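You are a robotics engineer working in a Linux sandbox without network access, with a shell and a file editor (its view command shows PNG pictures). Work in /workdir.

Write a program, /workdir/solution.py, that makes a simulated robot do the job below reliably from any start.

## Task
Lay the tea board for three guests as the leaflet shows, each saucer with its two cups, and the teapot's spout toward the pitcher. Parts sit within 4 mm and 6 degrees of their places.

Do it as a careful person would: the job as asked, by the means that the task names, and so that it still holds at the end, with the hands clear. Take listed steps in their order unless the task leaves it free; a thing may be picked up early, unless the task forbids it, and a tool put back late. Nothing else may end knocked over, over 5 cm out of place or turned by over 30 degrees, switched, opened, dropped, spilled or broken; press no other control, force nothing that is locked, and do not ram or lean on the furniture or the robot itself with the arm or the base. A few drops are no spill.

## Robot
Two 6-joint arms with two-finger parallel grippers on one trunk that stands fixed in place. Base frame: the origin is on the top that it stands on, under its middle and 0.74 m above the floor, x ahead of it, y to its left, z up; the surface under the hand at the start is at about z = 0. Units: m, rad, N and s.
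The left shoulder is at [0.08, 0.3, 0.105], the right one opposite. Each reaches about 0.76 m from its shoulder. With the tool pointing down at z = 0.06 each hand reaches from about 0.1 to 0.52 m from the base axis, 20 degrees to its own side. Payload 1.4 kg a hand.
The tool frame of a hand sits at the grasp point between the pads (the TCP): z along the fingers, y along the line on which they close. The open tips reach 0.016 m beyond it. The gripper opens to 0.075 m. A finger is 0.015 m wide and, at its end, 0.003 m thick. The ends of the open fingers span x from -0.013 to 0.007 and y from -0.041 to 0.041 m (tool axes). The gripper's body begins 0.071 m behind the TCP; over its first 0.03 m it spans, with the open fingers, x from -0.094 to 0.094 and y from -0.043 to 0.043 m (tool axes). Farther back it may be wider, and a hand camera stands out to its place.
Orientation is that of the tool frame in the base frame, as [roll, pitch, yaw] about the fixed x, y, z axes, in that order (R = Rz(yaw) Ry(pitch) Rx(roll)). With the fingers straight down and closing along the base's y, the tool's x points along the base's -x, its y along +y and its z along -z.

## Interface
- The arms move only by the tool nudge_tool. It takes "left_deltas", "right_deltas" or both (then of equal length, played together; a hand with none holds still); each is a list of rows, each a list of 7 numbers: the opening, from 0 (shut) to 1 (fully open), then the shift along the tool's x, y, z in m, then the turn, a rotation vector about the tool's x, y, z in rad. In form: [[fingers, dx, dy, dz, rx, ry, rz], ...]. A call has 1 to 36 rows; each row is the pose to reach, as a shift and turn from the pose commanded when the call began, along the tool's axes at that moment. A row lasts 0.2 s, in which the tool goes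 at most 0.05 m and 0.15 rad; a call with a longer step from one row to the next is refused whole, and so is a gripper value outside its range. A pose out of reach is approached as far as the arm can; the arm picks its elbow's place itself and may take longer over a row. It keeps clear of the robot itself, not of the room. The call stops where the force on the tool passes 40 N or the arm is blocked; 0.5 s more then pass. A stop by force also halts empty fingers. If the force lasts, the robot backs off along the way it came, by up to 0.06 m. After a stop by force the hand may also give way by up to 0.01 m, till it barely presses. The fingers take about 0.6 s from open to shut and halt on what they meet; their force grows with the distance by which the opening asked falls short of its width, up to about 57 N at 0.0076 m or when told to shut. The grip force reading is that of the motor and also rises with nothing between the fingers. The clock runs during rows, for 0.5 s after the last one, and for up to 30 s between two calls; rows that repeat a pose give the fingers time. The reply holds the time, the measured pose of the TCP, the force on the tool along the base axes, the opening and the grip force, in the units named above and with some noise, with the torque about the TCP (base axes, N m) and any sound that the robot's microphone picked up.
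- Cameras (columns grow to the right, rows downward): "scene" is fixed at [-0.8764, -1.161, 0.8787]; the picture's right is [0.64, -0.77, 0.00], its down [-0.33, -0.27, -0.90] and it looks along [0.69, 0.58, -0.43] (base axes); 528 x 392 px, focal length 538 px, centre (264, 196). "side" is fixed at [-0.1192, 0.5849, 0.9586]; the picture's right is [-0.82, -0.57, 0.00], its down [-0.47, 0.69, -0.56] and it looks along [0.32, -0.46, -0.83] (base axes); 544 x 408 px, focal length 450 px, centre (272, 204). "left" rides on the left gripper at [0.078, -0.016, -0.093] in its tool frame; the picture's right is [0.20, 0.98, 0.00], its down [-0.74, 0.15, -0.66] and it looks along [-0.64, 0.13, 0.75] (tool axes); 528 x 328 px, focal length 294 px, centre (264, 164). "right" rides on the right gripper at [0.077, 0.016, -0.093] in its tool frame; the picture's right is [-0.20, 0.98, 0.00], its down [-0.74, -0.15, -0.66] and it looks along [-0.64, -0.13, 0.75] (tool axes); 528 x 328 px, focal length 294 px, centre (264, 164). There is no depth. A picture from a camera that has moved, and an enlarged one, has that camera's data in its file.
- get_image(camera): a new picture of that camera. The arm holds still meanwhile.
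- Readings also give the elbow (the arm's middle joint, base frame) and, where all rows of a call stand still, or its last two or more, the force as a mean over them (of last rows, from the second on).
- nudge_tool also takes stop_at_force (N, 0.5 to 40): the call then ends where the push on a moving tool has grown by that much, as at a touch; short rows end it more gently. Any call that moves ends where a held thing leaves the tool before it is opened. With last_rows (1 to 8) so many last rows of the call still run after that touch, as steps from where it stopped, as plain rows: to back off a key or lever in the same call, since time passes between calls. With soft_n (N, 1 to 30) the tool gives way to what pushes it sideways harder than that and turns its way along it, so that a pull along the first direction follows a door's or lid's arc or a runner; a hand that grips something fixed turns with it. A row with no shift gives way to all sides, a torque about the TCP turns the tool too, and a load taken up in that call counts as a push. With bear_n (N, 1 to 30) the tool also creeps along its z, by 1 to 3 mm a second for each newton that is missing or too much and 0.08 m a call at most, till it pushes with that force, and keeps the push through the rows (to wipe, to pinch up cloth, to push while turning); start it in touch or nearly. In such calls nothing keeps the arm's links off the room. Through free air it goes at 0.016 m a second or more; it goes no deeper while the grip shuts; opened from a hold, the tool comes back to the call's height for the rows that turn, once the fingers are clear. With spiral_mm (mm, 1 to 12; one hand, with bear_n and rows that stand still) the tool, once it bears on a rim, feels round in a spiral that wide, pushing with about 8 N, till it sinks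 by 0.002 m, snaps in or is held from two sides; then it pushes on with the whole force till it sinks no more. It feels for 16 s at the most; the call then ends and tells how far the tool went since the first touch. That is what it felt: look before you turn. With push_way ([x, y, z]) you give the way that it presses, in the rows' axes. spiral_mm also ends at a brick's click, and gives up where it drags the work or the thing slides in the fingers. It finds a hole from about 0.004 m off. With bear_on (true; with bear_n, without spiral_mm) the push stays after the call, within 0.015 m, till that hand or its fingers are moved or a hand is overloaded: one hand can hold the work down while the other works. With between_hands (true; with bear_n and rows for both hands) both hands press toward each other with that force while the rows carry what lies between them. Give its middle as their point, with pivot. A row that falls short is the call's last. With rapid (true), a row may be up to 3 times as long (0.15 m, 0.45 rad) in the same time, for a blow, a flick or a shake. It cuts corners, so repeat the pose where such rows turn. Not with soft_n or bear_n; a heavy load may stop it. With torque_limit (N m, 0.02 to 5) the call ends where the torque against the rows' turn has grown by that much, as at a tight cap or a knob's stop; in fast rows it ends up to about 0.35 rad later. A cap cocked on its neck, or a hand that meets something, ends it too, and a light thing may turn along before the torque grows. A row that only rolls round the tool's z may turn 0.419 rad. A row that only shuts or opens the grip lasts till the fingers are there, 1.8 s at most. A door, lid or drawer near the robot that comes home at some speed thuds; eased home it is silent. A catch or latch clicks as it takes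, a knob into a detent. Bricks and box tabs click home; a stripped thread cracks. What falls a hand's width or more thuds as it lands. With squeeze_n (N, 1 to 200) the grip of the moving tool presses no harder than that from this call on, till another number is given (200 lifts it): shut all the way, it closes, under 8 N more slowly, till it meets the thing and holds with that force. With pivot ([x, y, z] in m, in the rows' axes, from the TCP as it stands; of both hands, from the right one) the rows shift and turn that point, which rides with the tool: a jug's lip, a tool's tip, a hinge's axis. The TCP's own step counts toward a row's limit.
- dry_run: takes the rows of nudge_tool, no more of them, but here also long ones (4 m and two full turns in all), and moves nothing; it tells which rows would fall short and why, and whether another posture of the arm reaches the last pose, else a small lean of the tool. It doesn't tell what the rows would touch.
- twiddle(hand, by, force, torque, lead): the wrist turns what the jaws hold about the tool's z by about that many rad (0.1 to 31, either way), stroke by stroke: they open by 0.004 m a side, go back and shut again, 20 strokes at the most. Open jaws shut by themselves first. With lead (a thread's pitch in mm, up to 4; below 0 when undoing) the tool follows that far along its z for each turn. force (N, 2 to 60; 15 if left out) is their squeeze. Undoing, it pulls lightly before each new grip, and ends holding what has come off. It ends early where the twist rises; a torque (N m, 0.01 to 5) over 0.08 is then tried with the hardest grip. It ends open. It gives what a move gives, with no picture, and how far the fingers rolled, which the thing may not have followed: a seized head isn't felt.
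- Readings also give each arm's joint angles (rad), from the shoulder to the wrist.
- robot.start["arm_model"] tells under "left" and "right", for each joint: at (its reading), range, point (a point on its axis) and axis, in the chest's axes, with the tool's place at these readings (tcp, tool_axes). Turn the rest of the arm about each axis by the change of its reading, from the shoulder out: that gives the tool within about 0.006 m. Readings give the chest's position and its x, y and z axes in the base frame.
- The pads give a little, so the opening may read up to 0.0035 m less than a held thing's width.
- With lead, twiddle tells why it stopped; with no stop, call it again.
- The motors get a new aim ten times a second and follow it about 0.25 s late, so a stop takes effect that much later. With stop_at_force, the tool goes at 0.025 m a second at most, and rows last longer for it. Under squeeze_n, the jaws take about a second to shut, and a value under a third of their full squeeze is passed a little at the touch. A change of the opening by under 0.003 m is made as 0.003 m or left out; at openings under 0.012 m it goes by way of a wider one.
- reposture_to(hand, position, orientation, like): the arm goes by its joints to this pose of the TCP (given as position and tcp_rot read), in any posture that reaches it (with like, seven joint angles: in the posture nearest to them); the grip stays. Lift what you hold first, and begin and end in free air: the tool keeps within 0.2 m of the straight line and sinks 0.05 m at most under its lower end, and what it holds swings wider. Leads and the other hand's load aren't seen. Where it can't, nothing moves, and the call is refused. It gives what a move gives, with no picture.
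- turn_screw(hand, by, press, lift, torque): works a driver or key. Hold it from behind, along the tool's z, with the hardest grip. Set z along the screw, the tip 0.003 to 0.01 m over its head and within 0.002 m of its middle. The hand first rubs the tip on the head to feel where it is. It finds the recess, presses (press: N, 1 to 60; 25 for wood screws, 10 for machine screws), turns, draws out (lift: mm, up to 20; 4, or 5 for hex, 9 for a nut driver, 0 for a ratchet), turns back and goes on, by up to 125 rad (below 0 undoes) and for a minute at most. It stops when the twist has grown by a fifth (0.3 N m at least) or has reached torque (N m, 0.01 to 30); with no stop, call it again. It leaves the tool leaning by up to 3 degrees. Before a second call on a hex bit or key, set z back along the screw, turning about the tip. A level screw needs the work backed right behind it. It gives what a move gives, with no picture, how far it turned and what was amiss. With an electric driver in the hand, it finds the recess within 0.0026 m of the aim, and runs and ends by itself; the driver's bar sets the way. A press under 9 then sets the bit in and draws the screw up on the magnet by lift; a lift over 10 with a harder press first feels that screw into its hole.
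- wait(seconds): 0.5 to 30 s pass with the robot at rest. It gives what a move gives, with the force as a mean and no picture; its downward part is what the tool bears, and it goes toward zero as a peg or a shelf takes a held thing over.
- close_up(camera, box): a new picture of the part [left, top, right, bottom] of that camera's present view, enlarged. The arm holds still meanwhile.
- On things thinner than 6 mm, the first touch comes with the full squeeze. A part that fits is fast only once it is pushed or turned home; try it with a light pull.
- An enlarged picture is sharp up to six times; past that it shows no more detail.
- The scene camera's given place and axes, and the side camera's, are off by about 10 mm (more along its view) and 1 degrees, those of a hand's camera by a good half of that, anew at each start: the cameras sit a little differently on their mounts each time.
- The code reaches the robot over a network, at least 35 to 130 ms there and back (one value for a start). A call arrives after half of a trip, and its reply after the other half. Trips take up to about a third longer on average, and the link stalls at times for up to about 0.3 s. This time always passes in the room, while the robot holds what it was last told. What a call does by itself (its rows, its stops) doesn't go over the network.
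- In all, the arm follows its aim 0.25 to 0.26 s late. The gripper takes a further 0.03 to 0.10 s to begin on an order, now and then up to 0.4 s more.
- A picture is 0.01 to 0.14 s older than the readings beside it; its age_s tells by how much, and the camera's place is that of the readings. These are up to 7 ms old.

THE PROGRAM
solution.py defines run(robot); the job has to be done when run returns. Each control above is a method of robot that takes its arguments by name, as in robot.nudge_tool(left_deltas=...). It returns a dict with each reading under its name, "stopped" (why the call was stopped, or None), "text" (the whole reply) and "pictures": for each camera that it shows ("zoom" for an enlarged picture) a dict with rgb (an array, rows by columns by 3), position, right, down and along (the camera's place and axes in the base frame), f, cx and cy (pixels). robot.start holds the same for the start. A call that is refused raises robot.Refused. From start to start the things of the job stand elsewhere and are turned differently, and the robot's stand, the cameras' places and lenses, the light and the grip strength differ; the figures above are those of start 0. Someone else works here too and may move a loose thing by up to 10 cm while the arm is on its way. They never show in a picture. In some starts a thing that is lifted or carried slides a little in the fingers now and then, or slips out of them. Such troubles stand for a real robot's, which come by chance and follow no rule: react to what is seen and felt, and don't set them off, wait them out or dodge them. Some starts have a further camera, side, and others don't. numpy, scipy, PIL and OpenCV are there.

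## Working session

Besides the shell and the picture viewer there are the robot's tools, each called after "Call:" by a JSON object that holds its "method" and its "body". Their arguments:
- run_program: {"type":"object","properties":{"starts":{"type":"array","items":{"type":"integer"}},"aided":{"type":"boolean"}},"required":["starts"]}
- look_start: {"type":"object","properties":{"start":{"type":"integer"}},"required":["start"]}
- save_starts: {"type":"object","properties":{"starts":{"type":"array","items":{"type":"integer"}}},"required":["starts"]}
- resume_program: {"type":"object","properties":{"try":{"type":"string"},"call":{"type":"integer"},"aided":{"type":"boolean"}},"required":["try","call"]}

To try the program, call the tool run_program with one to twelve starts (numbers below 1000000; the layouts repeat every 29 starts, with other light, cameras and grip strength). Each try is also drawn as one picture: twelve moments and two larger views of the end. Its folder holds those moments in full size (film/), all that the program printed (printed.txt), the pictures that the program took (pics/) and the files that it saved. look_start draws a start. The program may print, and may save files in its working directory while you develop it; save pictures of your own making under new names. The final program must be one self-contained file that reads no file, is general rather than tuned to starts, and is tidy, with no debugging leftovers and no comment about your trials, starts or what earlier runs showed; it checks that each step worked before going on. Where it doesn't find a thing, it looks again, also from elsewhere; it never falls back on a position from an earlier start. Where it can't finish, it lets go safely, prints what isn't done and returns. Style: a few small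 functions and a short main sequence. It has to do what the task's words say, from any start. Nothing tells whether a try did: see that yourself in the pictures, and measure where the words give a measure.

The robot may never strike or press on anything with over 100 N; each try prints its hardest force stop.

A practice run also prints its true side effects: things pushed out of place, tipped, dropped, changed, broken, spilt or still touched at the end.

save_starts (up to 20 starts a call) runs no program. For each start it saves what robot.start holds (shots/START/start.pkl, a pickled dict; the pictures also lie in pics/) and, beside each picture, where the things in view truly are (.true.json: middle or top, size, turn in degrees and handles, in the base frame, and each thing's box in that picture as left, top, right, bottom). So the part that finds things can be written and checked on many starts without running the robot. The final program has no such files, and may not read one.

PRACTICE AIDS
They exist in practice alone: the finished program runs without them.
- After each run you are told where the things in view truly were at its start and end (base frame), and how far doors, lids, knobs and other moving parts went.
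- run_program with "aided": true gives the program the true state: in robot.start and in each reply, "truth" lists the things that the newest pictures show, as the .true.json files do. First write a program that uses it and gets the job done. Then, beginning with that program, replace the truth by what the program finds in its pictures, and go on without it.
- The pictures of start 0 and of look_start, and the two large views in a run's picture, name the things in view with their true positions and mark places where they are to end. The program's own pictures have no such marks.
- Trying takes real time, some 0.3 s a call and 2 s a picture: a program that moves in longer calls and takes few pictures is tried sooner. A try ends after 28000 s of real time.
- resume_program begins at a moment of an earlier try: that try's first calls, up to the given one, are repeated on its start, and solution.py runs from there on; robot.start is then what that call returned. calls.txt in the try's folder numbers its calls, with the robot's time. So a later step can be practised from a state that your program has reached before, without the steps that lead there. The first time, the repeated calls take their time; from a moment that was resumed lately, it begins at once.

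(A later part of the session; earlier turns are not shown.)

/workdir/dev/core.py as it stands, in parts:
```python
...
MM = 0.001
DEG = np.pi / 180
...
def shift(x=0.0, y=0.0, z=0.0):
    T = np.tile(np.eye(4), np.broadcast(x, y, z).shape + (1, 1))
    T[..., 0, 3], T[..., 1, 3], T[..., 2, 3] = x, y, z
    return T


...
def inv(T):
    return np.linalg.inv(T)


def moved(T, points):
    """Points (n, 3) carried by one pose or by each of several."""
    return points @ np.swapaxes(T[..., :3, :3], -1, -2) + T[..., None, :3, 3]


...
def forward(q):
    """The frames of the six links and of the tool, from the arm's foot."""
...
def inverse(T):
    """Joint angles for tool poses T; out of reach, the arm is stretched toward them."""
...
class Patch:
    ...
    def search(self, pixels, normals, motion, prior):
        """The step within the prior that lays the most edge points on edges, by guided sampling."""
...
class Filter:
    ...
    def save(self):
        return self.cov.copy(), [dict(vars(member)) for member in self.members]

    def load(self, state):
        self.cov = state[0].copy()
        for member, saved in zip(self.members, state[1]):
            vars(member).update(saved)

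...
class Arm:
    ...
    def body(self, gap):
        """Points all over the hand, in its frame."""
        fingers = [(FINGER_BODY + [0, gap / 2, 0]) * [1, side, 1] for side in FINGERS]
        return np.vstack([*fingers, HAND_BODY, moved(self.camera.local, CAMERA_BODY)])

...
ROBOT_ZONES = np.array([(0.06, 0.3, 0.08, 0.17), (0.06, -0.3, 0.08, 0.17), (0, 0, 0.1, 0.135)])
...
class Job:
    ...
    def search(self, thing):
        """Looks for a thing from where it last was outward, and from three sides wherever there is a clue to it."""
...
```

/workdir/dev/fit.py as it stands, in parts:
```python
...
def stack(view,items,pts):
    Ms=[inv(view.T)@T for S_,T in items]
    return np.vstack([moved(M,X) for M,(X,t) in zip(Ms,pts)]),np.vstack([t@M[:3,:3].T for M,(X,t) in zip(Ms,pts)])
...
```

Call:
{"method": "run_program", "body": {"starts": [0,1], "aided": true}}

```text
start 0: the program ran to its end; ended at 120 s after 1793 calls; force stops 0; side effects: none; picture: runs/032_start0/film.png
truly, at the start (base frame, m): drip pan middle [0.109, -0.139, 0.015], turned -58.0 degrees; bamboo grate middle [0.347, -0.286, 0.009], turned -87.0 degrees; clay teapot middle [0.453, -0.303, 0.031], turned -87.0 degrees; teapot infuser middle [0.221, -0.316, 0.024], turned -46.0 degrees; clay lid middle [0.455, -0.476, 0.016], turned 39.0 degrees; sharing pitcher middle [0.631, -0.267, 0.033], turned 41.0 degrees; copper strainer middle [0.569, -0.358, 0.01], turned -78.0 degrees; tool block middle [0.226, -0.484, 0.025], turned -129.0 degrees; bamboo scoop middle [0.541, 0.027, 0.006], turned -14.0 degrees; pot brush middle [0.541, -0.134, 0.006], turned -160.0 degrees; green oblong saucer middle [0.193, 0.207, 0.008], turned -120.0 degrees; green tasting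 cup middle [0.611, 0.285, 0.015], turned 112.0 degrees; green aroma cup middle [0.387, 0.404, 0.025], turned -120.0 degrees; white oblong saucer middle [0.518, 0.293, 0.008], turned 106.0 degrees; white tasting cup middle [0.369, 0.326, 0.015], turned 76.0 degrees; white aroma cup middle [0.624, 0.404, 0.025], turned 13.0 degrees
truly, at the end (base frame, m): drip pan middle [0.109, -0.139, 0.015], turned -58.0 degrees; bamboo grate middle [0.347, -0.286, 0.009], turned -87.0 degrees; clay teapot middle [0.453, -0.303, 0.031], turned -87.0 degrees; teapot infuser middle [0.221, -0.316, 0.024], turned -46.0 degrees; clay lid middle [0.455, -0.476, 0.016], turned 39.0 degrees; sharing pitcher middle [0.631, -0.267, 0.033], turned 41.0 degrees; copper strainer middle [0.569, -0.358, 0.01], turned -78.0 degrees; tool block middle [0.226, -0.484, 0.025], turned -129.0 degrees; bamboo scoop middle [0.541, 0.027, 0.006], turned -14.0 degrees; pot brush middle [0.541, -0.134, 0.006], turned -160.0 degrees; green oblong saucer middle [0.193, 0.207, 0.008], turned -120.0 degrees; green tasting cup middle [0.611, 0.285, 0.015], turned 112.0 degrees; green aroma cup middle [0.387, 0.404, 0.025], turned -120.0 degrees; white oblong saucer middle [0.518, 0.293, 0.008], turned 106.0 degrees; white tasting cup middle [0.369, 0.326, 0.015], turned 76.0 degrees; white aroma cup middle [0.624, 0.404, 0.025], turned 13.0 degrees
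1789

start 1: the program ran to its end; ended at 91 s after 1800 calls; force stops 0; side effects: none; picture: runs/032_start1/film.png
truly, at the start (base frame, m): drip pan middle [0.219, -0.392, 0.015], turned 138.0 degrees; bamboo grate middle [0.353, -0.359, 0.009], turned -86.0 degrees; clay teapot middle [0.458, -0.374, 0.031], turned -83.0 degrees; teapot infuser middle [0.333, -0.596, 0.024], turned -152.0 degrees; clay lid middle [0.518, -0.562, 0.016], turned -24.0 degrees; sharing pitcher middle [0.341, -0.498, 0.033], turned -101.0 degrees; copper strainer middle [0.598, -0.469, 0.01], turned -58.0 degrees; tool block middle [0.249, -0.499, 0.025], turned 107.0 degrees; bamboo scoop middle [0.521, -0.011, 0.006], turned 4.0 degrees; pot brush middle [0.517, -0.195, 0.006], turned -178.0 degrees; green oblong saucer middle [0.195, -0.047, 0.008], turned -10.0 degrees; green tasting cup middle [0.199, 0.12, 0.015], turned 102.0 degrees; green aroma cup middle [0.494, 0.291, 0.025], turned -70.0 degrees; white oblong saucer middle [0.105, 0.109, 0.008], turned 60.0 degrees; white tasting cup middle [0.377, 0.189, 0.015], turned 27.0 degrees; white aroma cup middle [0.674, 0.226, 0.025], turned -50.0 degrees
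truly, at the end (base frame, m): drip pan middle [0.219, -0.392, 0.015], turned 138.0 degrees; bamboo grate middle [0.353, -0.359, 0.009], turned -86.0 degrees; clay teapot middle [0.458, -0.374, 0.031], turned -83.0 degrees; teapot infuser middle [0.333, -0.596, 0.024], turned -152.0 degrees; clay lid middle [0.518, -0.562, 0.016], turned -24.0 degrees; sharing pitcher middle [0.341, -0.498, 0.033], turned -101.0 degrees; copper strainer middle [0.598, -0.469, 0.01], turned -58.0 degrees; tool block middle [0.249, -0.499, 0.025], turned 107.0 degrees; bamboo scoop middle [0.521, -0.011, 0.006], turned 4.0 degrees; pot brush middle [0.517, -0.195, 0.006], turned -178.0 degrees; green oblong saucer middle [0.195, -0.047, 0.008], turned -10.0 degrees; green tasting cup middle [0.199, 0.12, 0.015], turned 102.0 degrees; green aroma cup middle [0.494, 0.291, 0.025], turned -70.0 degrees; white oblong saucer middle [0.105, 0.109, 0.008], turned 60.0 degrees; white tasting cup middle [0.377, 0.189, 0.015], turned 27.0 degrees; white aroma cup middle [0.674, 0.226, 0.025], turned -50.0 degrees
1796
```

```bash
cd /workdir/dev; export OMP_NUM_THREADS=1 OPENBLAS_NUM_THREADS=1; python - <<'E'
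import pickle,collections,re
D=sum((pickle.load(open(f'/workdir/runs/032_start{s}/body.pkl','rb')) for s in(0,1)),[])
c=collections.Counter(re.sub(r'[-\d.]+','N',t)[:150] for *_,t in D)
for t,n in c.most_common(6): print(n,repr(t))
print([t for *_,t in D if 'body' in t][:2])
E
```

```text
2462 'every row is in reach'
354 "right hand would fall short: row N (row N: the arm would meet the robot's body; short by N m and N rad; no clear posture reaches the last pose from he"
289 "left hand would fall short: row N (row N: the arm would meet the robot's body; short by N m and N rad; no clear posture reaches the last pose from her"
48 'right hand would fall short: row N (row N: joint N at its end (N is at the shoulder); short by N m and N rad; another posture of the arm reaches the l'
39 'left hand would fall short: row N (row N: joint N at its end (N is at the shoulder); short by N m and N rad; another posture of the arm reaches the la'
34 "right hand would fall short: row N, N, N, N, N (row N: the arm would meet the robot's body; short by N m and N rad; no clear posture reaches the last "
["left hand would fall short: row 9 (row 9: the arm would meet the robot's body; short by 0.036 m and 0.122 rad; no clear posture reaches the last pose from here; it does with the tool turned by [-0.175, -0.017, -0.192] rad about the base axes)", "left hand would fall short: row 9 (row 9: the arm would meet the robot's body; short by 0.047 m and 0.297 rad; no clear posture reaches the last pose from here)"]
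```

```bash
cd /workdir/dev; export OMP_NUM_THREADS=1 OPENBLAS_NUM_THREADS=1; cat > rb5.py <<'E'
from core import *; import pickle,re,s9
np.set_printoptions(precision=0,suppress=True,linewidth=200)
D=sum((pickle.load(open(f'/workdir/runs/032_start{s}/body.pkl','rb')) for s in(0,1)),[])
T,gap,bad=[],[],[]
for sg,t,g,text in D:
    if text.startswith('every'): b=0
    elif 'body' in text and 'no clear posture' in text and re.search(r'short: row (7, )?(8, )?9 ',text): b=1
    else: continue
    M=np.diag([1,sg,1,1.]); T.append(M@t@M); gap.append(g); bad.append(b)
T,gap,bad=np.array(T),np.array(gap),np.array(bad,bool); q=inverse(inv(shift(.06,.3))@T); L=shift(.06,.3)@forward(q)
if __name__=='__main__':
    print(len(T),bad.sum())
    palms=moved(T,np.array([[0,0,-.09]])); cr=np.max(ROBOT_ZONES[:,3]-np.linalg.norm(palms-ROBOT_ZONES[:,:3],axis=-1),-1)
    for lo,hi in((-1,-.04),(-.04,-.02),(-.02,0),(0,.01),(.01,.02),(.02,.04),(.04,1)): k=(cr>lo)&(cr<=hi); print(lo,hi,k.sum(),bad[k].sum())
    for g in np.unique(gap): print(g,round(bad[gap==g].mean(),2))
    from PIL import Image
    im=np.full((1000,1500,3),255,'u1'); px=lambda p:(int(750-p[1]*1e3*1.3),int(400-p[0]*1e3*1.3))
    for k,pt in enumerate(([-.044,0,-.09],[0,0,0])):
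        for p,b in zip(moved(T,np.array([pt]))[:,0],bad): u=px(p); cv2.circle(im,(u[0],u[1]+450*k),2,(255,0,0) if b else (0,160,0),-1)
        for y in(-.3,0,.3): u=px([.06*(y!=0),y]); cv2.circle(im,(u[0],u[1]+450*k),58,(0,0,0),1)
    Image.fromarray(im).save('a.png')
E
python rb5.py
```

```text
3137 675
-1 -0.04 330 0
-0.04 -0.02 556 3
-0.02 0 784 39
0 0.01 399 82
0.01 0.02 358 121
0.02 0.04 452 225
0.04 1 258 205
0.0 0.25
0.03 0.25
0.05 0.22
0.066 0.18
0.075 0.19
```

View /workdir/dev/a.png

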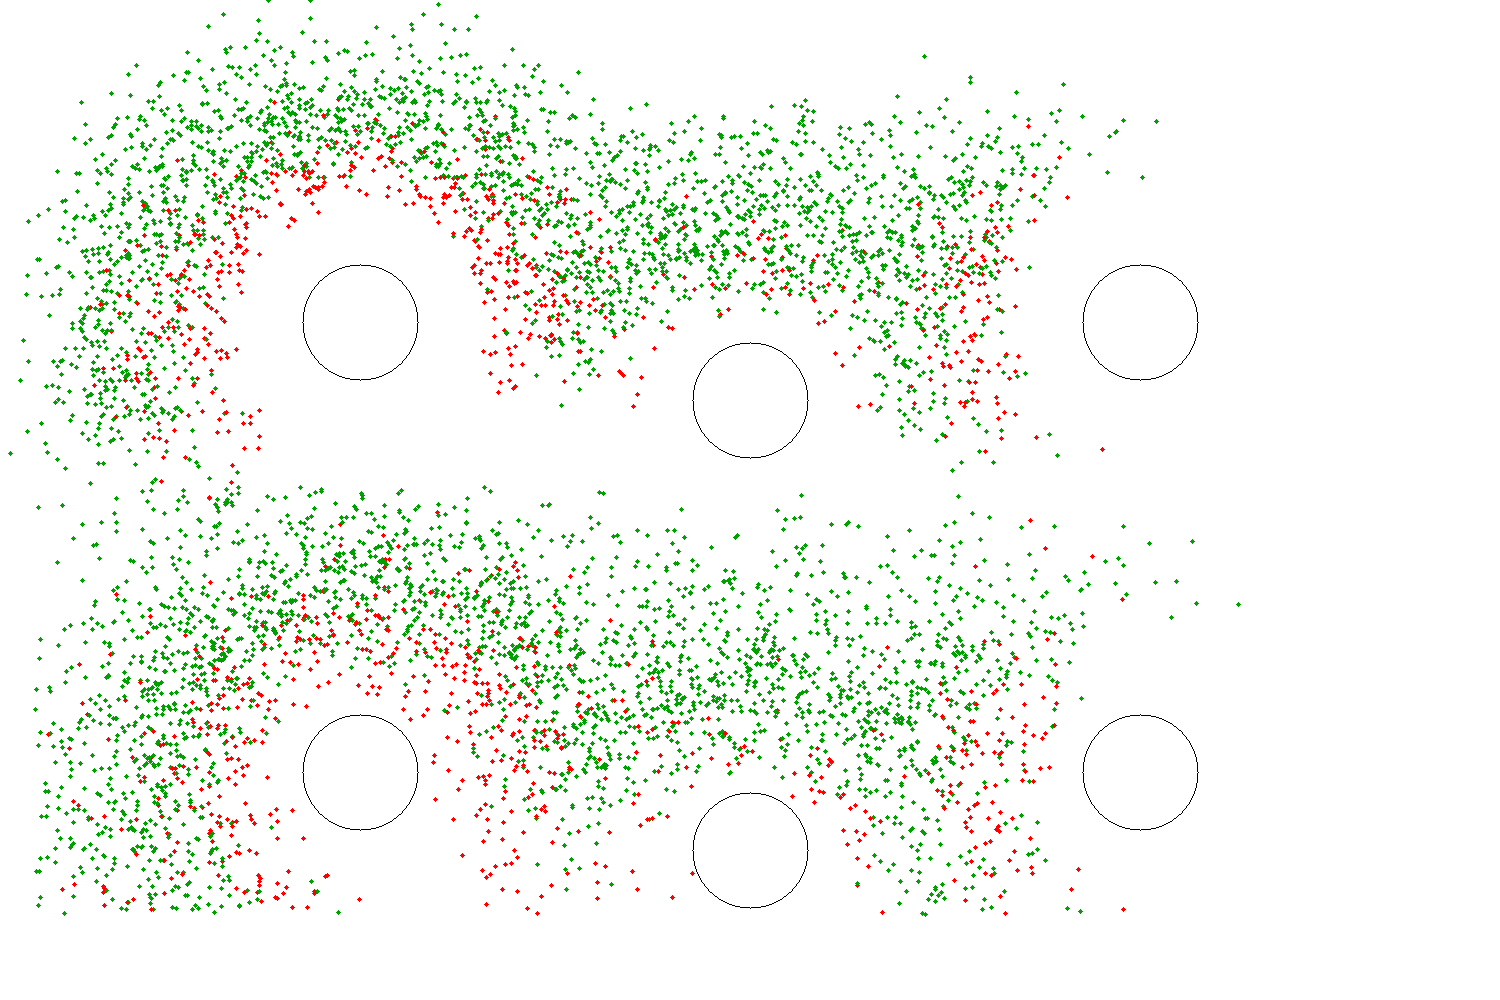

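```bash
cd /workdir/dev; export OMP_NUM_THREADS=1 OPENBLAS_NUM_THREADS=1; cat > rb6.py <<'E'
from rb5 import *; from scipy.optimize import minimize; import sys
def gaps(p,T,L=None):
    hx,hy,top,rc,topc,rp=p[:6]; S=p[6:].reshape(-1,4); S=np.vstack([S,S[:-1]*[1,-1,1,1]])
    P=moved(T,S[:,:3]*MM)/MM; a=np.abs(np.abs(P[...,1])-300); x=np.abs(P[...,0]-60); z=P[...,2]
    box=np.sqrt(np.maximum(x-hx,0)**2+np.maximum(a-hy,0)**2+np.maximum(z-top,0)**2)
    cyl=np.sqrt(x**2+a**2+np.maximum(z-topc,0)**2)-rc
    pole=np.hypot(P[...,0]+5+np.maximum(z-80,0)*.17,P[...,1])-rp
    return np.stack([box,cyl,pole],-1)-S[:,3:]
def loss(p): g=gaps(p,T).min((-1,-2)); return np.sum(np.logaddexp(0,np.where(bad,1,-1)*g/3))+1e-4*np.sum((p-p0)**2)
p0=np.array([36,100,50,45,130,32, 0,38,10,20, -80,45,-60,20, 0,45,-60,20, -44,0,-150,50, 90,-16,-105,30.])
if __name__=='__main__':
  rng=np.random.default_rng(int(sys.argv[1]))
  for i in range(3):
    r=minimize(loss,p0+rng.normal(size=len(p0))*6,method='L-BFGS-B',options=dict(maxiter=150,eps=1e-3)); g=gaps(r.x,T); m=g.min((-1,-2))
    print(round(r.fun),'miss',(bad&(m>0)).sum(),'false',(~bad&(m<0)).sum(),r.x[:6],*r.x[6:].reshape(-1,4),np.bincount(g.min(1).argmin(1)[bad]),flush=True)
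E
timeout 550 python rb6.py 0 & timeout 550 python rb6.py 1; wait
```

```text
478 miss 109 false 90 [ 17.  87.  50.  39. 126.  19.] [-5. 33. -7. 39.] [-65.  45. -84.  45.] [-18.  31. -54.  53.] [ -51.   -2. -153.   43.] [  77.  -15. -117.   37.] [320 288  67]
477 miss 101 false 92 [ 17.  86.  48.  37. 126.  17.] [ -7.  32. -11.  43.] [-64.  43. -84.  49.] [ -9.  48. -57.  38.] [ -49.   -5. -152.   43.] [  77.  -15. -117.   39.] [313 295  67]
477 miss 101 false 92 [ 16.  86.  48.  37. 126.  17.] [ -7.  32. -11.  44.] [-64.  43. -84.  49.] [ -9.  48. -57.  38.] [ -49.    3. -149.   47.] [  77.  -15. -117.   39.] [314 294  67]
477 miss 101 false 92 [ 16.  86.  48.  37. 126.  17.] [ -7.  32. -11.  44.] [-63.  43. -84.  50.] [ -9.  48. -57.  39.] [ -52.    4. -153.   46.] [  77.  -15. -117.   39.] [313 295  67]
475 miss 105 false 91 [ 16.  85.  47.  36. 124.  16.] [ -7.  32. -11.  45.] [-61.  40. -82.  53.] [  1.  58. -55.  27.] [ -55.    5. -147.   44.] [  77.  -15. -116.   40.] [320 288  67]
477 miss 101 false 92 [ 16.  86.  48.  37. 126.  17.] [ -7.  32. -11.  44.] [-63.  43. -84.  49.] [ -9.  48. -57.  38.] [ -53.   -2. -162.   48.] [  77.  -15. -117.   39.] [314 294  67]
```

```bash
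cd /workdir/dev; export OMP_NUM_THREADS=1 OPENBLAS_NUM_THREADS=1; cat > rb7.py <<'E'
from rb5 import *; from scipy.optimize import minimize; import sys
def gaps(p,T,L):
    hx,hy,top,rc,topc,rp,ru,xu,slope=p[:9]; S=p[9:].reshape(-1,4); S=np.vstack([S,S[:-1]*[1,-1,1,1]])
    P=moved(T,S[:,:3]*MM)/MM; a=np.abs(np.abs(P[...,1])-300); x=np.abs(P[...,0]-60); z=P[...,2]
    box=np.sqrt(np.maximum(x-hx,0)**2+np.maximum(a-hy,0)**2+np.maximum(z-top,0)**2)
    cyl=np.sqrt(x**2+a**2+np.maximum(z-topc,0)**2)-rc
    pole=np.hypot(P[...,0]+5+np.maximum(z-80,0)*slope/100,P[...,1])-rp
    U=moved(inv(L[:,1]),P*MM)/MM; up=np.sqrt((U[...,0]-xu)**2+U[...,1]**2+(U[...,2]-U[...,2].clip(0,264))**2)-ru
    return np.stack([box,cyl,pole,up],-1)-S[:,3:]
def loss(p): g=gaps(p,T,L).min((-1,-2)); return np.sum(np.logaddexp(0,np.where(bad,1,-1)*g/3))+1e-4*np.sum((p-p0)**2)
p0=np.array([17,86,48,37,126,17,30,0,17, -7,32,-11,43, -64,43,-84,49, -9,48,-57,38, -49,0,-152,43, 77,-15,-117,39.])
if __name__=='__main__':
    rng=np.random.default_rng(int(sys.argv[1]))
    r=minimize(loss,p0+rng.normal(size=len(p0))*4,method='L-BFGS-B',options=dict(maxiter=150,eps=1e-3)); g=gaps(r.x,T,L); m=g.min((-1,-2))
    print(round(r.fun),'miss',(bad&(m>0)).sum(),'false',(~bad&(m<0)).sum(),r.x[:9],*r.x[9:].reshape(-1,4),np.bincount(g.min(1).argmin(1)[bad]),flush=True)
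    print([(lo,int(((m>lo)&(m<=lo+4)).sum()),int((bad&(m>lo)&(m<=lo+4)).sum())) for lo in range(-16,24,4)])
    if sys.argv[1]=='0':
        for k in np.argsort(-m*bad)[:8]: print(round(m[k]),T[k,:3,3]*1e3,'z',T[k,:3,2]*100,'x',T[k,:3,0]*100,q[k]/DEG,gap[k])
E
timeout 550 python rb7.py 0 & timeout 550 python rb7.py 1; wait
```

```text
319 miss 72 false 65 [ 13.  82.  43.   9. 124.  21.  22.  -4. 107.] [-7. 34. -5. 44.] [-61.  36. -68.  60.] [ -0.  50. -57.  41.] [ -44.   -2. -151.   46.] [  78.  -16. -117.   42.] [341   1  68 265]
[(-16, 96, 94), (-12, 89, 86), (-8, 128, 116), (-4, 142, 95), (0, 158, 50), (4, 129, 20), (8, 177, 1), (12, 160, 1), (16, 168, 0), (20, 130, 0)]
14 [64. 49. 37.] z [-67.  -0. -75.] x [-75.  -0.  67.] [-60.  22.  28.  64. -35. -52.] 0.0
8 [ 84. 161.  32.] z [ -3.  13. -99.] x [-21.  97.  13.] [-80.  -8.  45.  60.  -0.  -2.] 0.03
8 [ 112. -174.   64.] z [  2. -80. -61.] x [ -2.  61. -80.] [-83.  15.  26.  -4.  -5.   3.] 0.03
7 [75. 87. 93.] z [ 14. -69. -71.] x [-14.  69. -71.] [-91. -48.  59.  35.   9.  -9.] 0.05
7 [-19. 378.  66.] z [ 28. -48. -83.] x [ 42. -72.  55.] [127.   8.  35.  80.   4.   6.] 0.075
7 [24. 75. 47.] z [-59. -31. -74.] x [-66. -35.  67.] [-60.  -8.  58.  42. -42. -87.] 0.0
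7 [ 88. 158.  36.] z [ 15.  28. -95.] x [46. 83. 32.] [-94.   1.  41.  65.   8.  23.] 0.0
6 [158.  74.  27.] z [ 26.  36. -89.] x [52. 73. 45.] [-84.  23.  19.  68.  17.  38.] 0.075
319 miss 76 false 69 [ 14.  83.  43.  11. 130.  21.  23.  -5.  98.] [-7. 34. -5. 43.] [-63.  37. -67.  58.] [ -2.  49. -57.  42.] [ -50.    5. -148.   33.] [  79.  -16. -117.   41.] [337   3  68 267]
[(-16, 95, 93), (-12, 95, 91), (-8, 127, 115), (-4, 141, 90), (0, 160, 54), (4, 126, 20), (8, 176, 1), (12, 171, 1), (16, 163, 0), (20, 137, 0)]
```

```bash
cd /workdir/dev; ls; wc -l src/*
```

```text
a.png
a0.png
a1.png
a2.png
a3.png
b.png
base.py
body.pkl
bun2.pkl
bun2.py
bun3.py
bun4.py
bundle.pkl
bundle.py
c.png
cams.pkl
col0.pkl
col1.pkl
core.py
d1.py
d2.py
d3.py
d4.py
d5.py
d6.py
data.py
dbg.py
dbg45.py
dd.py
dry.py
dry2.py
e1.py
e2.py
e3.py
e4.py
e9.py
ed.py
ev.py
f1.pkl
f2.pkl
fg.py
fit.py
fv.py
geo.py
gs.py
hooks.py
init.pkl
kin.py
kin2.py
kin3.py
kinerr.pkl
lg.sh
m1.py
mk.py
mont.py
o1.txt
o2.txt
ov.py
poses
probe_body.py
probe_drop.py
probe_env.py
probe_scan.py
probe_self.py
probe_self2.py
probe_servo.py
probe_zoom.py
rb.py
rb2.py
rb3.py
rb4.py
rb5.py
rb6.py
rb7.py
replay.py
rg.sh
rp.py
s1.py
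s10.py
s2.py
s3.py
s4.py
s5.py
s6.py
s7.py
s8.py
s9.py
scene0.png
scene18.png
scene27.png
scene9.png
selfb.pkl
shp.py
sol_keep.py
src
src_ctx10
src_ctx5
src_ctx6
src_ctx7
src_ctx8
src_ctx9
t1.py
t10.py
t11.py
t12.py
t13.py
t14.py
t2.py
t3.py
t4.py
t5.py
t6.py
t7.py
t8.py
t9.py
tab.py
top.py
tr.py
u1.py
u2.py
u3.py
v1.py
v2.py
z1.py
z2.py
z3.py
zv.py
   103 src/p1_math.py
   213 src/p2_shapes.py
    77 src/p2b_models.py
    42 src/p3_kin.py
   181 src/p4_vision.py
   134 src/p5_filter.py
   544 src/p6_world.py
   160 src/p7_arm.py
   262 src/p8_plan.py
   321 src/p9_job.py
  2037 total
!! run_program runs ALL (up to 12) starts concurrently; limit = my 2 CPUs / 4 GB. Use 8-10 starts per call.
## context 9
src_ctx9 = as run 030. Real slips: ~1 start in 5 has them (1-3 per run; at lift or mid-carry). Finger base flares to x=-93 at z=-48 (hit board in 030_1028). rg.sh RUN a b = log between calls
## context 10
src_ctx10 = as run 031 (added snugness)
```

```bash
cd /workdir/dev; cat src/p8_plan.py
```

```text
# ---------------------------------------------------------------- planning

SCAN = ([[(turn + 22) * DEG, 0, 0, 1.4, -0.7, -1.57] for turn in (85, 46, 7, -32, -70)]
        + [[(turn - 22) * DEG, 0, 0, 1.4, 0.7, 1.57] for turn in (-45, -9, 27, 63, 99)])
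PARK = SCAN[-1]
ROBOT_ZONES = np.array([(0.06, 0.3, 0.08, 0.17), (0.06, -0.3, 0.08, 0.17), (0, 0, 0.1, 0.135)])


class Relief:
    """The obstacles' heights over the table, widened by each of several margins."""
    CELL, CORNER, SIZE = 2.5 * MM, np.array([-0.4, -1.1]), np.array([560, 880])
    MARGINS = np.array([0.3, 1, 2, 3, 4, 6, 8])

    def __init__(self, solids):
        layers = []
        for cloud in (moved(pose, cloud) for shape, pose in solids for cloud in shape.clouds):
            cells = np.round((cloud[:, :2] - self.CORNER) / self.CELL * 16).astype(np.int32)
            levels = np.linspace(cloud[:, 2].min(), cloud[:, 2].max(), int(np.ptp(cloud[:, 2]) / (3 * MM)) + 2)
            layers += [(top, cv2.convexHull(cells[cloud[:, 2] >= level])) for level, top in zip(levels, levels[1:])]
        self.heights = np.zeros(self.SIZE[::-1], np.float32)
        for top, outline in sorted(layers, key=lambda layer: layer[0]):
            cv2.fillConvexPoly(self.heights, outline, top, shift=4)
        discs = (np.hypot(*np.mgrid[-8:9, -8:9]) <= r + 0.3 for r in self.MARGINS)
        self.widened = np.dstack([cv2.dilate(self.heights, disc.astype(np.uint8)) for disc in discs])

    def cells(self, points):
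        cells = np.clip(((points[..., :2] - self.CORNER) / self.CELL + 0.5).astype(int), 0, self.SIZE - 1)
        return cells[..., 1], cells[..., 0]

    def room(self, clouds, below, arm=None):
        """How far each cloud of points is to the side of whatever comes within `below` of its height."""
        clear = (clouds[..., 2:] - below > self.widened[self.cells(clouds)]).all(-2)
        if arm:
            parked = shift(0.06, -0.3 * arm.sign) @ spin(Z_AXIS, -arm.sign * PARK[0])
            clear &= PARKED_ARM.distance(moved(inv(parked), clouds[..., ::7, :])).min(-1)[..., None] > self.MARGINS * self.CELL
        return (clear * self.MARGINS).max(-1) * self.CELL


def ways_out(arm, posture):
    """Postures above a posture, and above and nearer to the arm's foot."""
    hand = arm.links(posture)[6]
    inward = arm.base[:2, 3] - hand[:2, 3]
    inward -= unit(inward) * min(np.linalg.norm(inward), 0.3)
    up = np.maximum(np.arange(0.1, 0.33, 0.04) - hand[2, 3], 0.02)
    hands = [shift(*share * inward, up) @ hand for share in (0, 0.25, 1)] + [standoff(hand)[None]]
    folded = [[posture[0], -0.2, -0.2, 1.4, 0, posture[5]]]
    return np.clip(np.vstack([arm.joints(np.vstack(hands)), folded]), LIMITS[0] + 0.03, LIMITS[1] - 0.03)


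def plan_route(world, arm, goal):
    """Postures that lead the arm and its load over everything to the goal posture."""
    relief, body = Relief(world.solids(but=arm.load)), arm.body(max(arm.gap, arm.opening * FULL_GAP))
    if arm.load:
        body = np.vstack([body, moved(arm.load.local, arm.load.shape.skin)])
    postures = np.vstack([arm.q, goal, ways_out(arm, arm.q), ways_out(arm, goal)])
    hands = arm.links(postures)[:, 6, :3, 3]
    costs = 0.15 + np.abs(postures - postures[:, None]).max(-1) + 2 * np.linalg.norm(hands - hands[:, None], axis=-1)

    def tolls(i, j):
        """What a leg costs for each margin from things and table that it doesn't keep; less is asked near the ends."""
        q = np.linspace(postures[i], postures[j], int(np.abs(postures[i] - postures[j]).max() / 0.04) + 4)
        cloud, away = arm.cloud(q, body), arm.links(q)[:, 6, :3, 3] - hands[:2, None]
        for margin, toll in ((0.02, 2), (0.012, 4), (0.006, 8), (0.0025, 30)):
            margins = np.minimum(0.3 * np.linalg.norm(away, axis=-1).min(0), margin)
            floor = np.minimum(2 * np.linalg.norm(away[..., :2], axis=-1).min(0), 0.005 + 4 * margin) - 3 * MM
            tight = (relief.room(cloud, margins[:, None, None], arm) < margins - 2 * MM) | (cloud[..., 2].min(1) < floor)
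            if not tight.any():
                return
            yield toll * (1 + tight.sum() / 10)

    checked = set()
    while True:
        route, onward = [0], dijkstra(costs, indices=1, return_predecessors=True)[1]
        while route[-1] != 1:
            route.append(onward[route[-1]])
        leg = next((leg for leg in zip(route, route[1:]) if leg not in checked), None)
        if leg is None:
            note("route", arm, route, tolls)
            return postures[route[1:]]
        checked |= {leg, leg[::-1]}
        costs[leg] = costs[leg[::-1]] = costs[leg] + sum(tolls(*leg))


def lookouts(world, arms, point):
    """Postures that have a point in the middle of a camera's picture, from different sides: (arm, posture)."""
    relief, options = Relief(world.solids()), []
    turns, tilts = np.arange(0, 360, 20)[:, None] * DEG, np.arange(-20, 51, 10) * DEG
    for arm in arms:
        aims = shift(*point) @ spin(Z_AXIS, turns) @ spin(Y_AXIS, np.pi - tilts)
        postures = arm.joints(aims @ shift(*-(arm.camera.local @ shift(z=0.3))[:3, 3]))
        for i, j in np.argwhere((leeway(postures) > 0.05) & (arm.sign * postures[..., 0] > -1.2)):
            if relief.room(arm.cloud(postures[i, j], arm.body(FULL_GAP)), 0.03, arm) > 0.019:
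                options.append((tilts[j] + 0.02 / leeway(postures[i, j]), turns[i, 0], arm, postures[i, j]))
    chosen = []
    for _, turn, arm, posture in sorted(options, key=lambda option: option[0]):
        if all(np.cos(turn - other) < 0.7 for other, *_ in chosen):
            chosen.append((turn, arm, posture))
    return [option[1:] for option in chosen]


def effort(arm, hands, gap, lift, relief, most=2000, below=0.5 * MM):
    """How awkward each of the hand's poses is, with its ways in and out; infinite where it can't be had."""
    ways = np.stack([hands, standoff(hands, 0.4), standoff(hands), shift(z=lift) @ hands]).reshape(4, -1, 4, 4)
    near = np.flatnonzero(leeway(arm.joints(ways[0])) > 0.005)
    postures = arm.joints(ways[:, near])
    slack = leeway(postures).min(0)
    tilt, across = np.arccos(-ways[0, near, 2, 2].clip(-1, 1)), np.maximum(-arm.sign * postures[0, :, 0] - 0.8, 0)
    palms = moved(ways[:, near], np.array([[0, 0, -0.09]]))
    cramp = np.max(ROBOT_ZONES[:, 3] - np.linalg.norm(palms - ROBOT_ZONES[:, :3], axis=-1), (0, 2), initial=0)
    strain = 0.02 / np.maximum(slack, 1e-9) + 0.4 * tilt ** 2 + across + 100 * cramp
    for tried in arm.tried:
        strain += 0.8 * np.exp(-np.sum(((ways[0, near] - tried) / [0.6, 0.6, 0.6, 0.04]) ** 2, (1, 2)))
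    cost, body = np.full(ways.shape[1], np.inf), arm.body(gap)
    for k in np.argsort(strain)[:min(most, np.sum(slack > 0.005))]:
        room = relief.room(arm.cloud(postures[:3, k], body), below, arm).min()
        cost[near[k]] = strain[k] + 2.5 * MM / room if room else np.inf
    return cost.reshape(hands.shape[:-2])


@dataclass
class Move:
    """An arm takes a thing at `pick` and sets it down, held at `grip`, on its seat or else at `spot`."""
    cost: float
    arm: Arm
    pick: np.ndarray
    level: np.ndarray
    grip: np.ndarray
    spot: np.ndarray = None
    kind: Kind = None


def best_move(arm, picks, first, grips, last, spot=None):
    """The easiest move, from the efforts of the grips at both of its ends."""
    costs = first.min(0) + last.min(0)
    k = costs.argmin()
    i, j = first[:, k].argmin(), last[:, k].argmin()
    return Move(costs[k], arm, picks[i, k], grips[i % len(grips), k], grips[j, k], spot)


def room_at(thing, poses, relief):
    """How far the thing would be from everything else at each of these poses."""
    return relief.room(moved(poses, thinned(thing.shape.skin, 12 * MM)) * [1, 1, 0], -0.1 * MM)


def free_spots(world, thing, relief, attitude):
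    """Poses, in random order, in which the thing can be set down on bare table, well away from its edges."""
    x, y, yaw = np.random.default_rng(0).uniform([0.12, -0.4, 0], [0.52, 0.4, 2 * np.pi], (3000, 3)).T
    spots = flat(x, y, 0, yaw) @ attitude
    return spots[(room_at(thing, spots, relief) > 0.014) & (np.abs(y - world.things["board"].pose[1, 3]) < 0.55)]


def nearest_spot(world, arm):
    """A spot on the table where an arm can easily set down what it holds."""
    thing, relief = arm.load, Relief(world.solids(but=arm.load))
    rest, gap = thing.kind.rest, thing.kind.free_gap
    thing.turn(min(thing.kind.alike, key=lambda turn: (rest @ inv(thing.local @ turn))[2, 2]))
    lowest = moved(rest @ inv(thing.local), arm.body(gap))[:, 2].min()
    spots = shift(z=max(-lowest, 0)) @ free_spots(world, thing, relief, rest)
    costs = effort(arm, shift(z=4 * MM) @ spots @ inv(thing.local), gap, 0.02, relief, most=300)
    if not np.isfinite(costs).any():
        raise Failed(f"there is no room for the {thing.name}")
    return spots[np.argmin(costs + 2 * np.linalg.norm(spots[:, :3, 3] - thing.middle, axis=1))]


def surroundings(world, thing):
    """What the open hand keeps clear of as it takes a thing: the thing too, unless its head overhangs the fingers."""
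    itself = [] if thing.kind.stick and thing.parent else [(thing.shape, shift(z=2 * MM) @ thing.pose)]
    return Relief(world.solids(but=thing) + itself)


def snugness(arm, thing, grips):
    """How much more awkward than the best each grip is, by the room that the resting thing leaves the open hand."""
    rest, body = thing.kind.rest, arm.body(thing.kind.open_gap)
    room = Relief([(thing.shape, shift(z=2 * MM) @ rest)]).room(moved(rest @ grips, body), 0.5 * MM)
    costs = 2.5 * MM / np.maximum(room, 1 * MM)
    return np.where(room > 1 * MM, costs - costs.min(), np.inf)


def plan_move(world, arms, thing, aside=False):
    """The move that takes the thing to its seat or, failing that, to a spot from where one does."""
    if thing.toppled:
        return plan_righting(world, arms, thing)
    kind, relief, around = thing.kind, Relief(world.solids(but=thing)), surroundings(world, thing)
    grips, _ = kind.grips()
    picks, drawbacks = kind.grips((0, -0.5, 0.5, -1, 1) if kind.lean else (0,))
    here = {arm: effort(arm, thing.pose @ picks, kind.open_gap, thing.way_up, around) + drawbacks for arm in arms}
    there = {arm: effort(arm, shift(z=kind.drop * MM) @ thing.target @ grips, kind.free_gap, 0.055, relief)
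             for arm in arms}
    best = min((best_move(arm, picks, here[arm], grips, there[arm]) for arm in arms), key=lambda move: move.cost)
    best.cost = np.inf if aside else best.cost

    def leg(spot, ends):
        """The easiest move between a spot and the place where the grips have the efforts `ends`."""
        moves = []
        for arm in arms:
            some = np.argsort(ends[arm].min(0))[:min(12, np.isfinite(ends[arm].min(0)).sum())]
            costs = effort(arm, spot @ grips[:, some], kind.free_gap, 0.02, relief, most=6)
            if np.isfinite(costs).any():
                moves.append(best_move(arm, picks[:, some], ends[arm][:, some], grips[:, some], costs, spot))
        return min(moves, key=lambda move: move.cost, default=None)

    later = {arm: there[arm] + snugness(arm, thing, grips[0]) for arm in arms}
    least = sum(min(costs.min() for costs in ends.values()) for ends in (here, later)) + 1.6
    for spot in free_spots(world, thing, relief, kind.rest)[:400] if best.cost > least else []:
        second = leg(spot, later)
        first = second and second.cost + 1 < best.cost and leg(spot, here)
        if first and first.cost + second.cost + 0.6 < best.cost:
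            best, first.cost = first, first.cost + second.cost + 0.6
        if best.cost < least + 0.3:
            break
    note("plan", thing, here, there, best)
    return best


def plan_righting(world, arms, thing):
    """The move that stands a toppled thing up, lets it fall to its feet, or lays it where it can be stood up."""
    relief, around, moves = Relief(world.solids(but=thing)), surroundings(world, thing), [Move(np.inf, *[None] * 4)]
    clasps = thing.kind.clasps(thing.shape)
    steep = np.vstack([grips[(thing.kind.rest @ grips)[:, 2, 2] < -0.6] for _, grips in clasps])
    axis, angle = unit(np.cross(thing.up, [0, 0, 1])), np.arccos(thing.up[2])
    for tilt, height in ((0, 0), (0.4 * angle, 0.018) if thing.kind.stick else (min(angle, np.pi / 2), 0)):
        attitude = pose_of(np.r_[0, 0, 0, (angle - tilt) * axis]) @ shift(*-thing.middle) @ thing.pose
        attitude[2, 3] += height - moved(attitude, np.vstack(thing.shape.lumps))[:, 2].min()
        spots = free_spots(world, thing, relief, attitude)[:80]
        later = np.array([min(effort(arm, spot @ steep, FULL_GAP, 0.02, relief, most=3).min() for arm in arms)
                          if tilt and not height else 0.0 for spot in spots])
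        good = later < later.min(initial=np.inf) + 0.4
        spots, later = spots[good], later[good]
        for arm, (kind, grips) in product(arms, clasps):
            picks = effort(arm, thing.pose @ grips, kind.open_gap, thing.way_up, around)
            picks += 3 * np.abs((thing.pose @ grips)[:, 2, 1])
            for k in np.argsort(picks)[:min(30, np.isfinite(picks).sum() * len(spots))]:
                costs = picks[k] + later + effort(arm, spots @ grips[k], kind.free_gap, 0.02, relief, most=4)
                moves.append(Move(costs.min() + 3.5 * (tilt > 0), arm, *[grips[k]] * 3, spots[costs.argmin()], kind))
    best = min(moves, key=lambda move: move.cost)
    note("righting", thing, best)
    return best


def plan_drag(world, arms, thing):
    """How shut fingertips, pressed onto a thing, drag it to where it is easily taken: (arm, press, way), if they can."""
    kind, relief, best = thing.kind, Relief(world.solids(but=thing)), (np.inf, None)
    if thing.parent or thing.fallen or not kind.hollows:
        return None
    presses, grips = kind.presses(), kind.grips()[0]
    presses = presses[thing.shape.distance(moved(presses, thinned(arms[0].body(0), 4 * MM))).min(-1) > 0]
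    at_start = {arm: effort(arm, thing.pose @ presses, 0, 0.02, relief) for arm in arms}
    for turn, far in product(np.arange(0, 360, 20) * DEG, (0.03, 0.06, 0.09)):
        way = shift(*np.outer([np.cos(turn), np.sin(turn)], np.linspace(0, far, 5))) @ thing.pose
        room = room_at(thing, way, relief)
        if room.min() < min(room[0], 0.005) or room[-1] < 0.007 or way[-1, 0, 3] < 0.12:
            continue
        taking = min(effort(arm, way[-1] @ grips, kind.open_gap, 0.02, relief, most=60).min() for arm in arms)
        for arm in arms:
            some = np.argsort(at_start[arm])[:20]
            costs = np.max([at_start[arm][some], *effort(arm, way[[2, 4], None] @ presses[some], 0, 0.02, relief)], 0)
            option = costs.min() + taking + 3 * far, (arm, presses[some[costs.argmin()]], way[-1] @ inv(way[0]))
            best = min(best, option, key=lambda option: option[0])
    note("drag", thing, best)
    return best[1]
```

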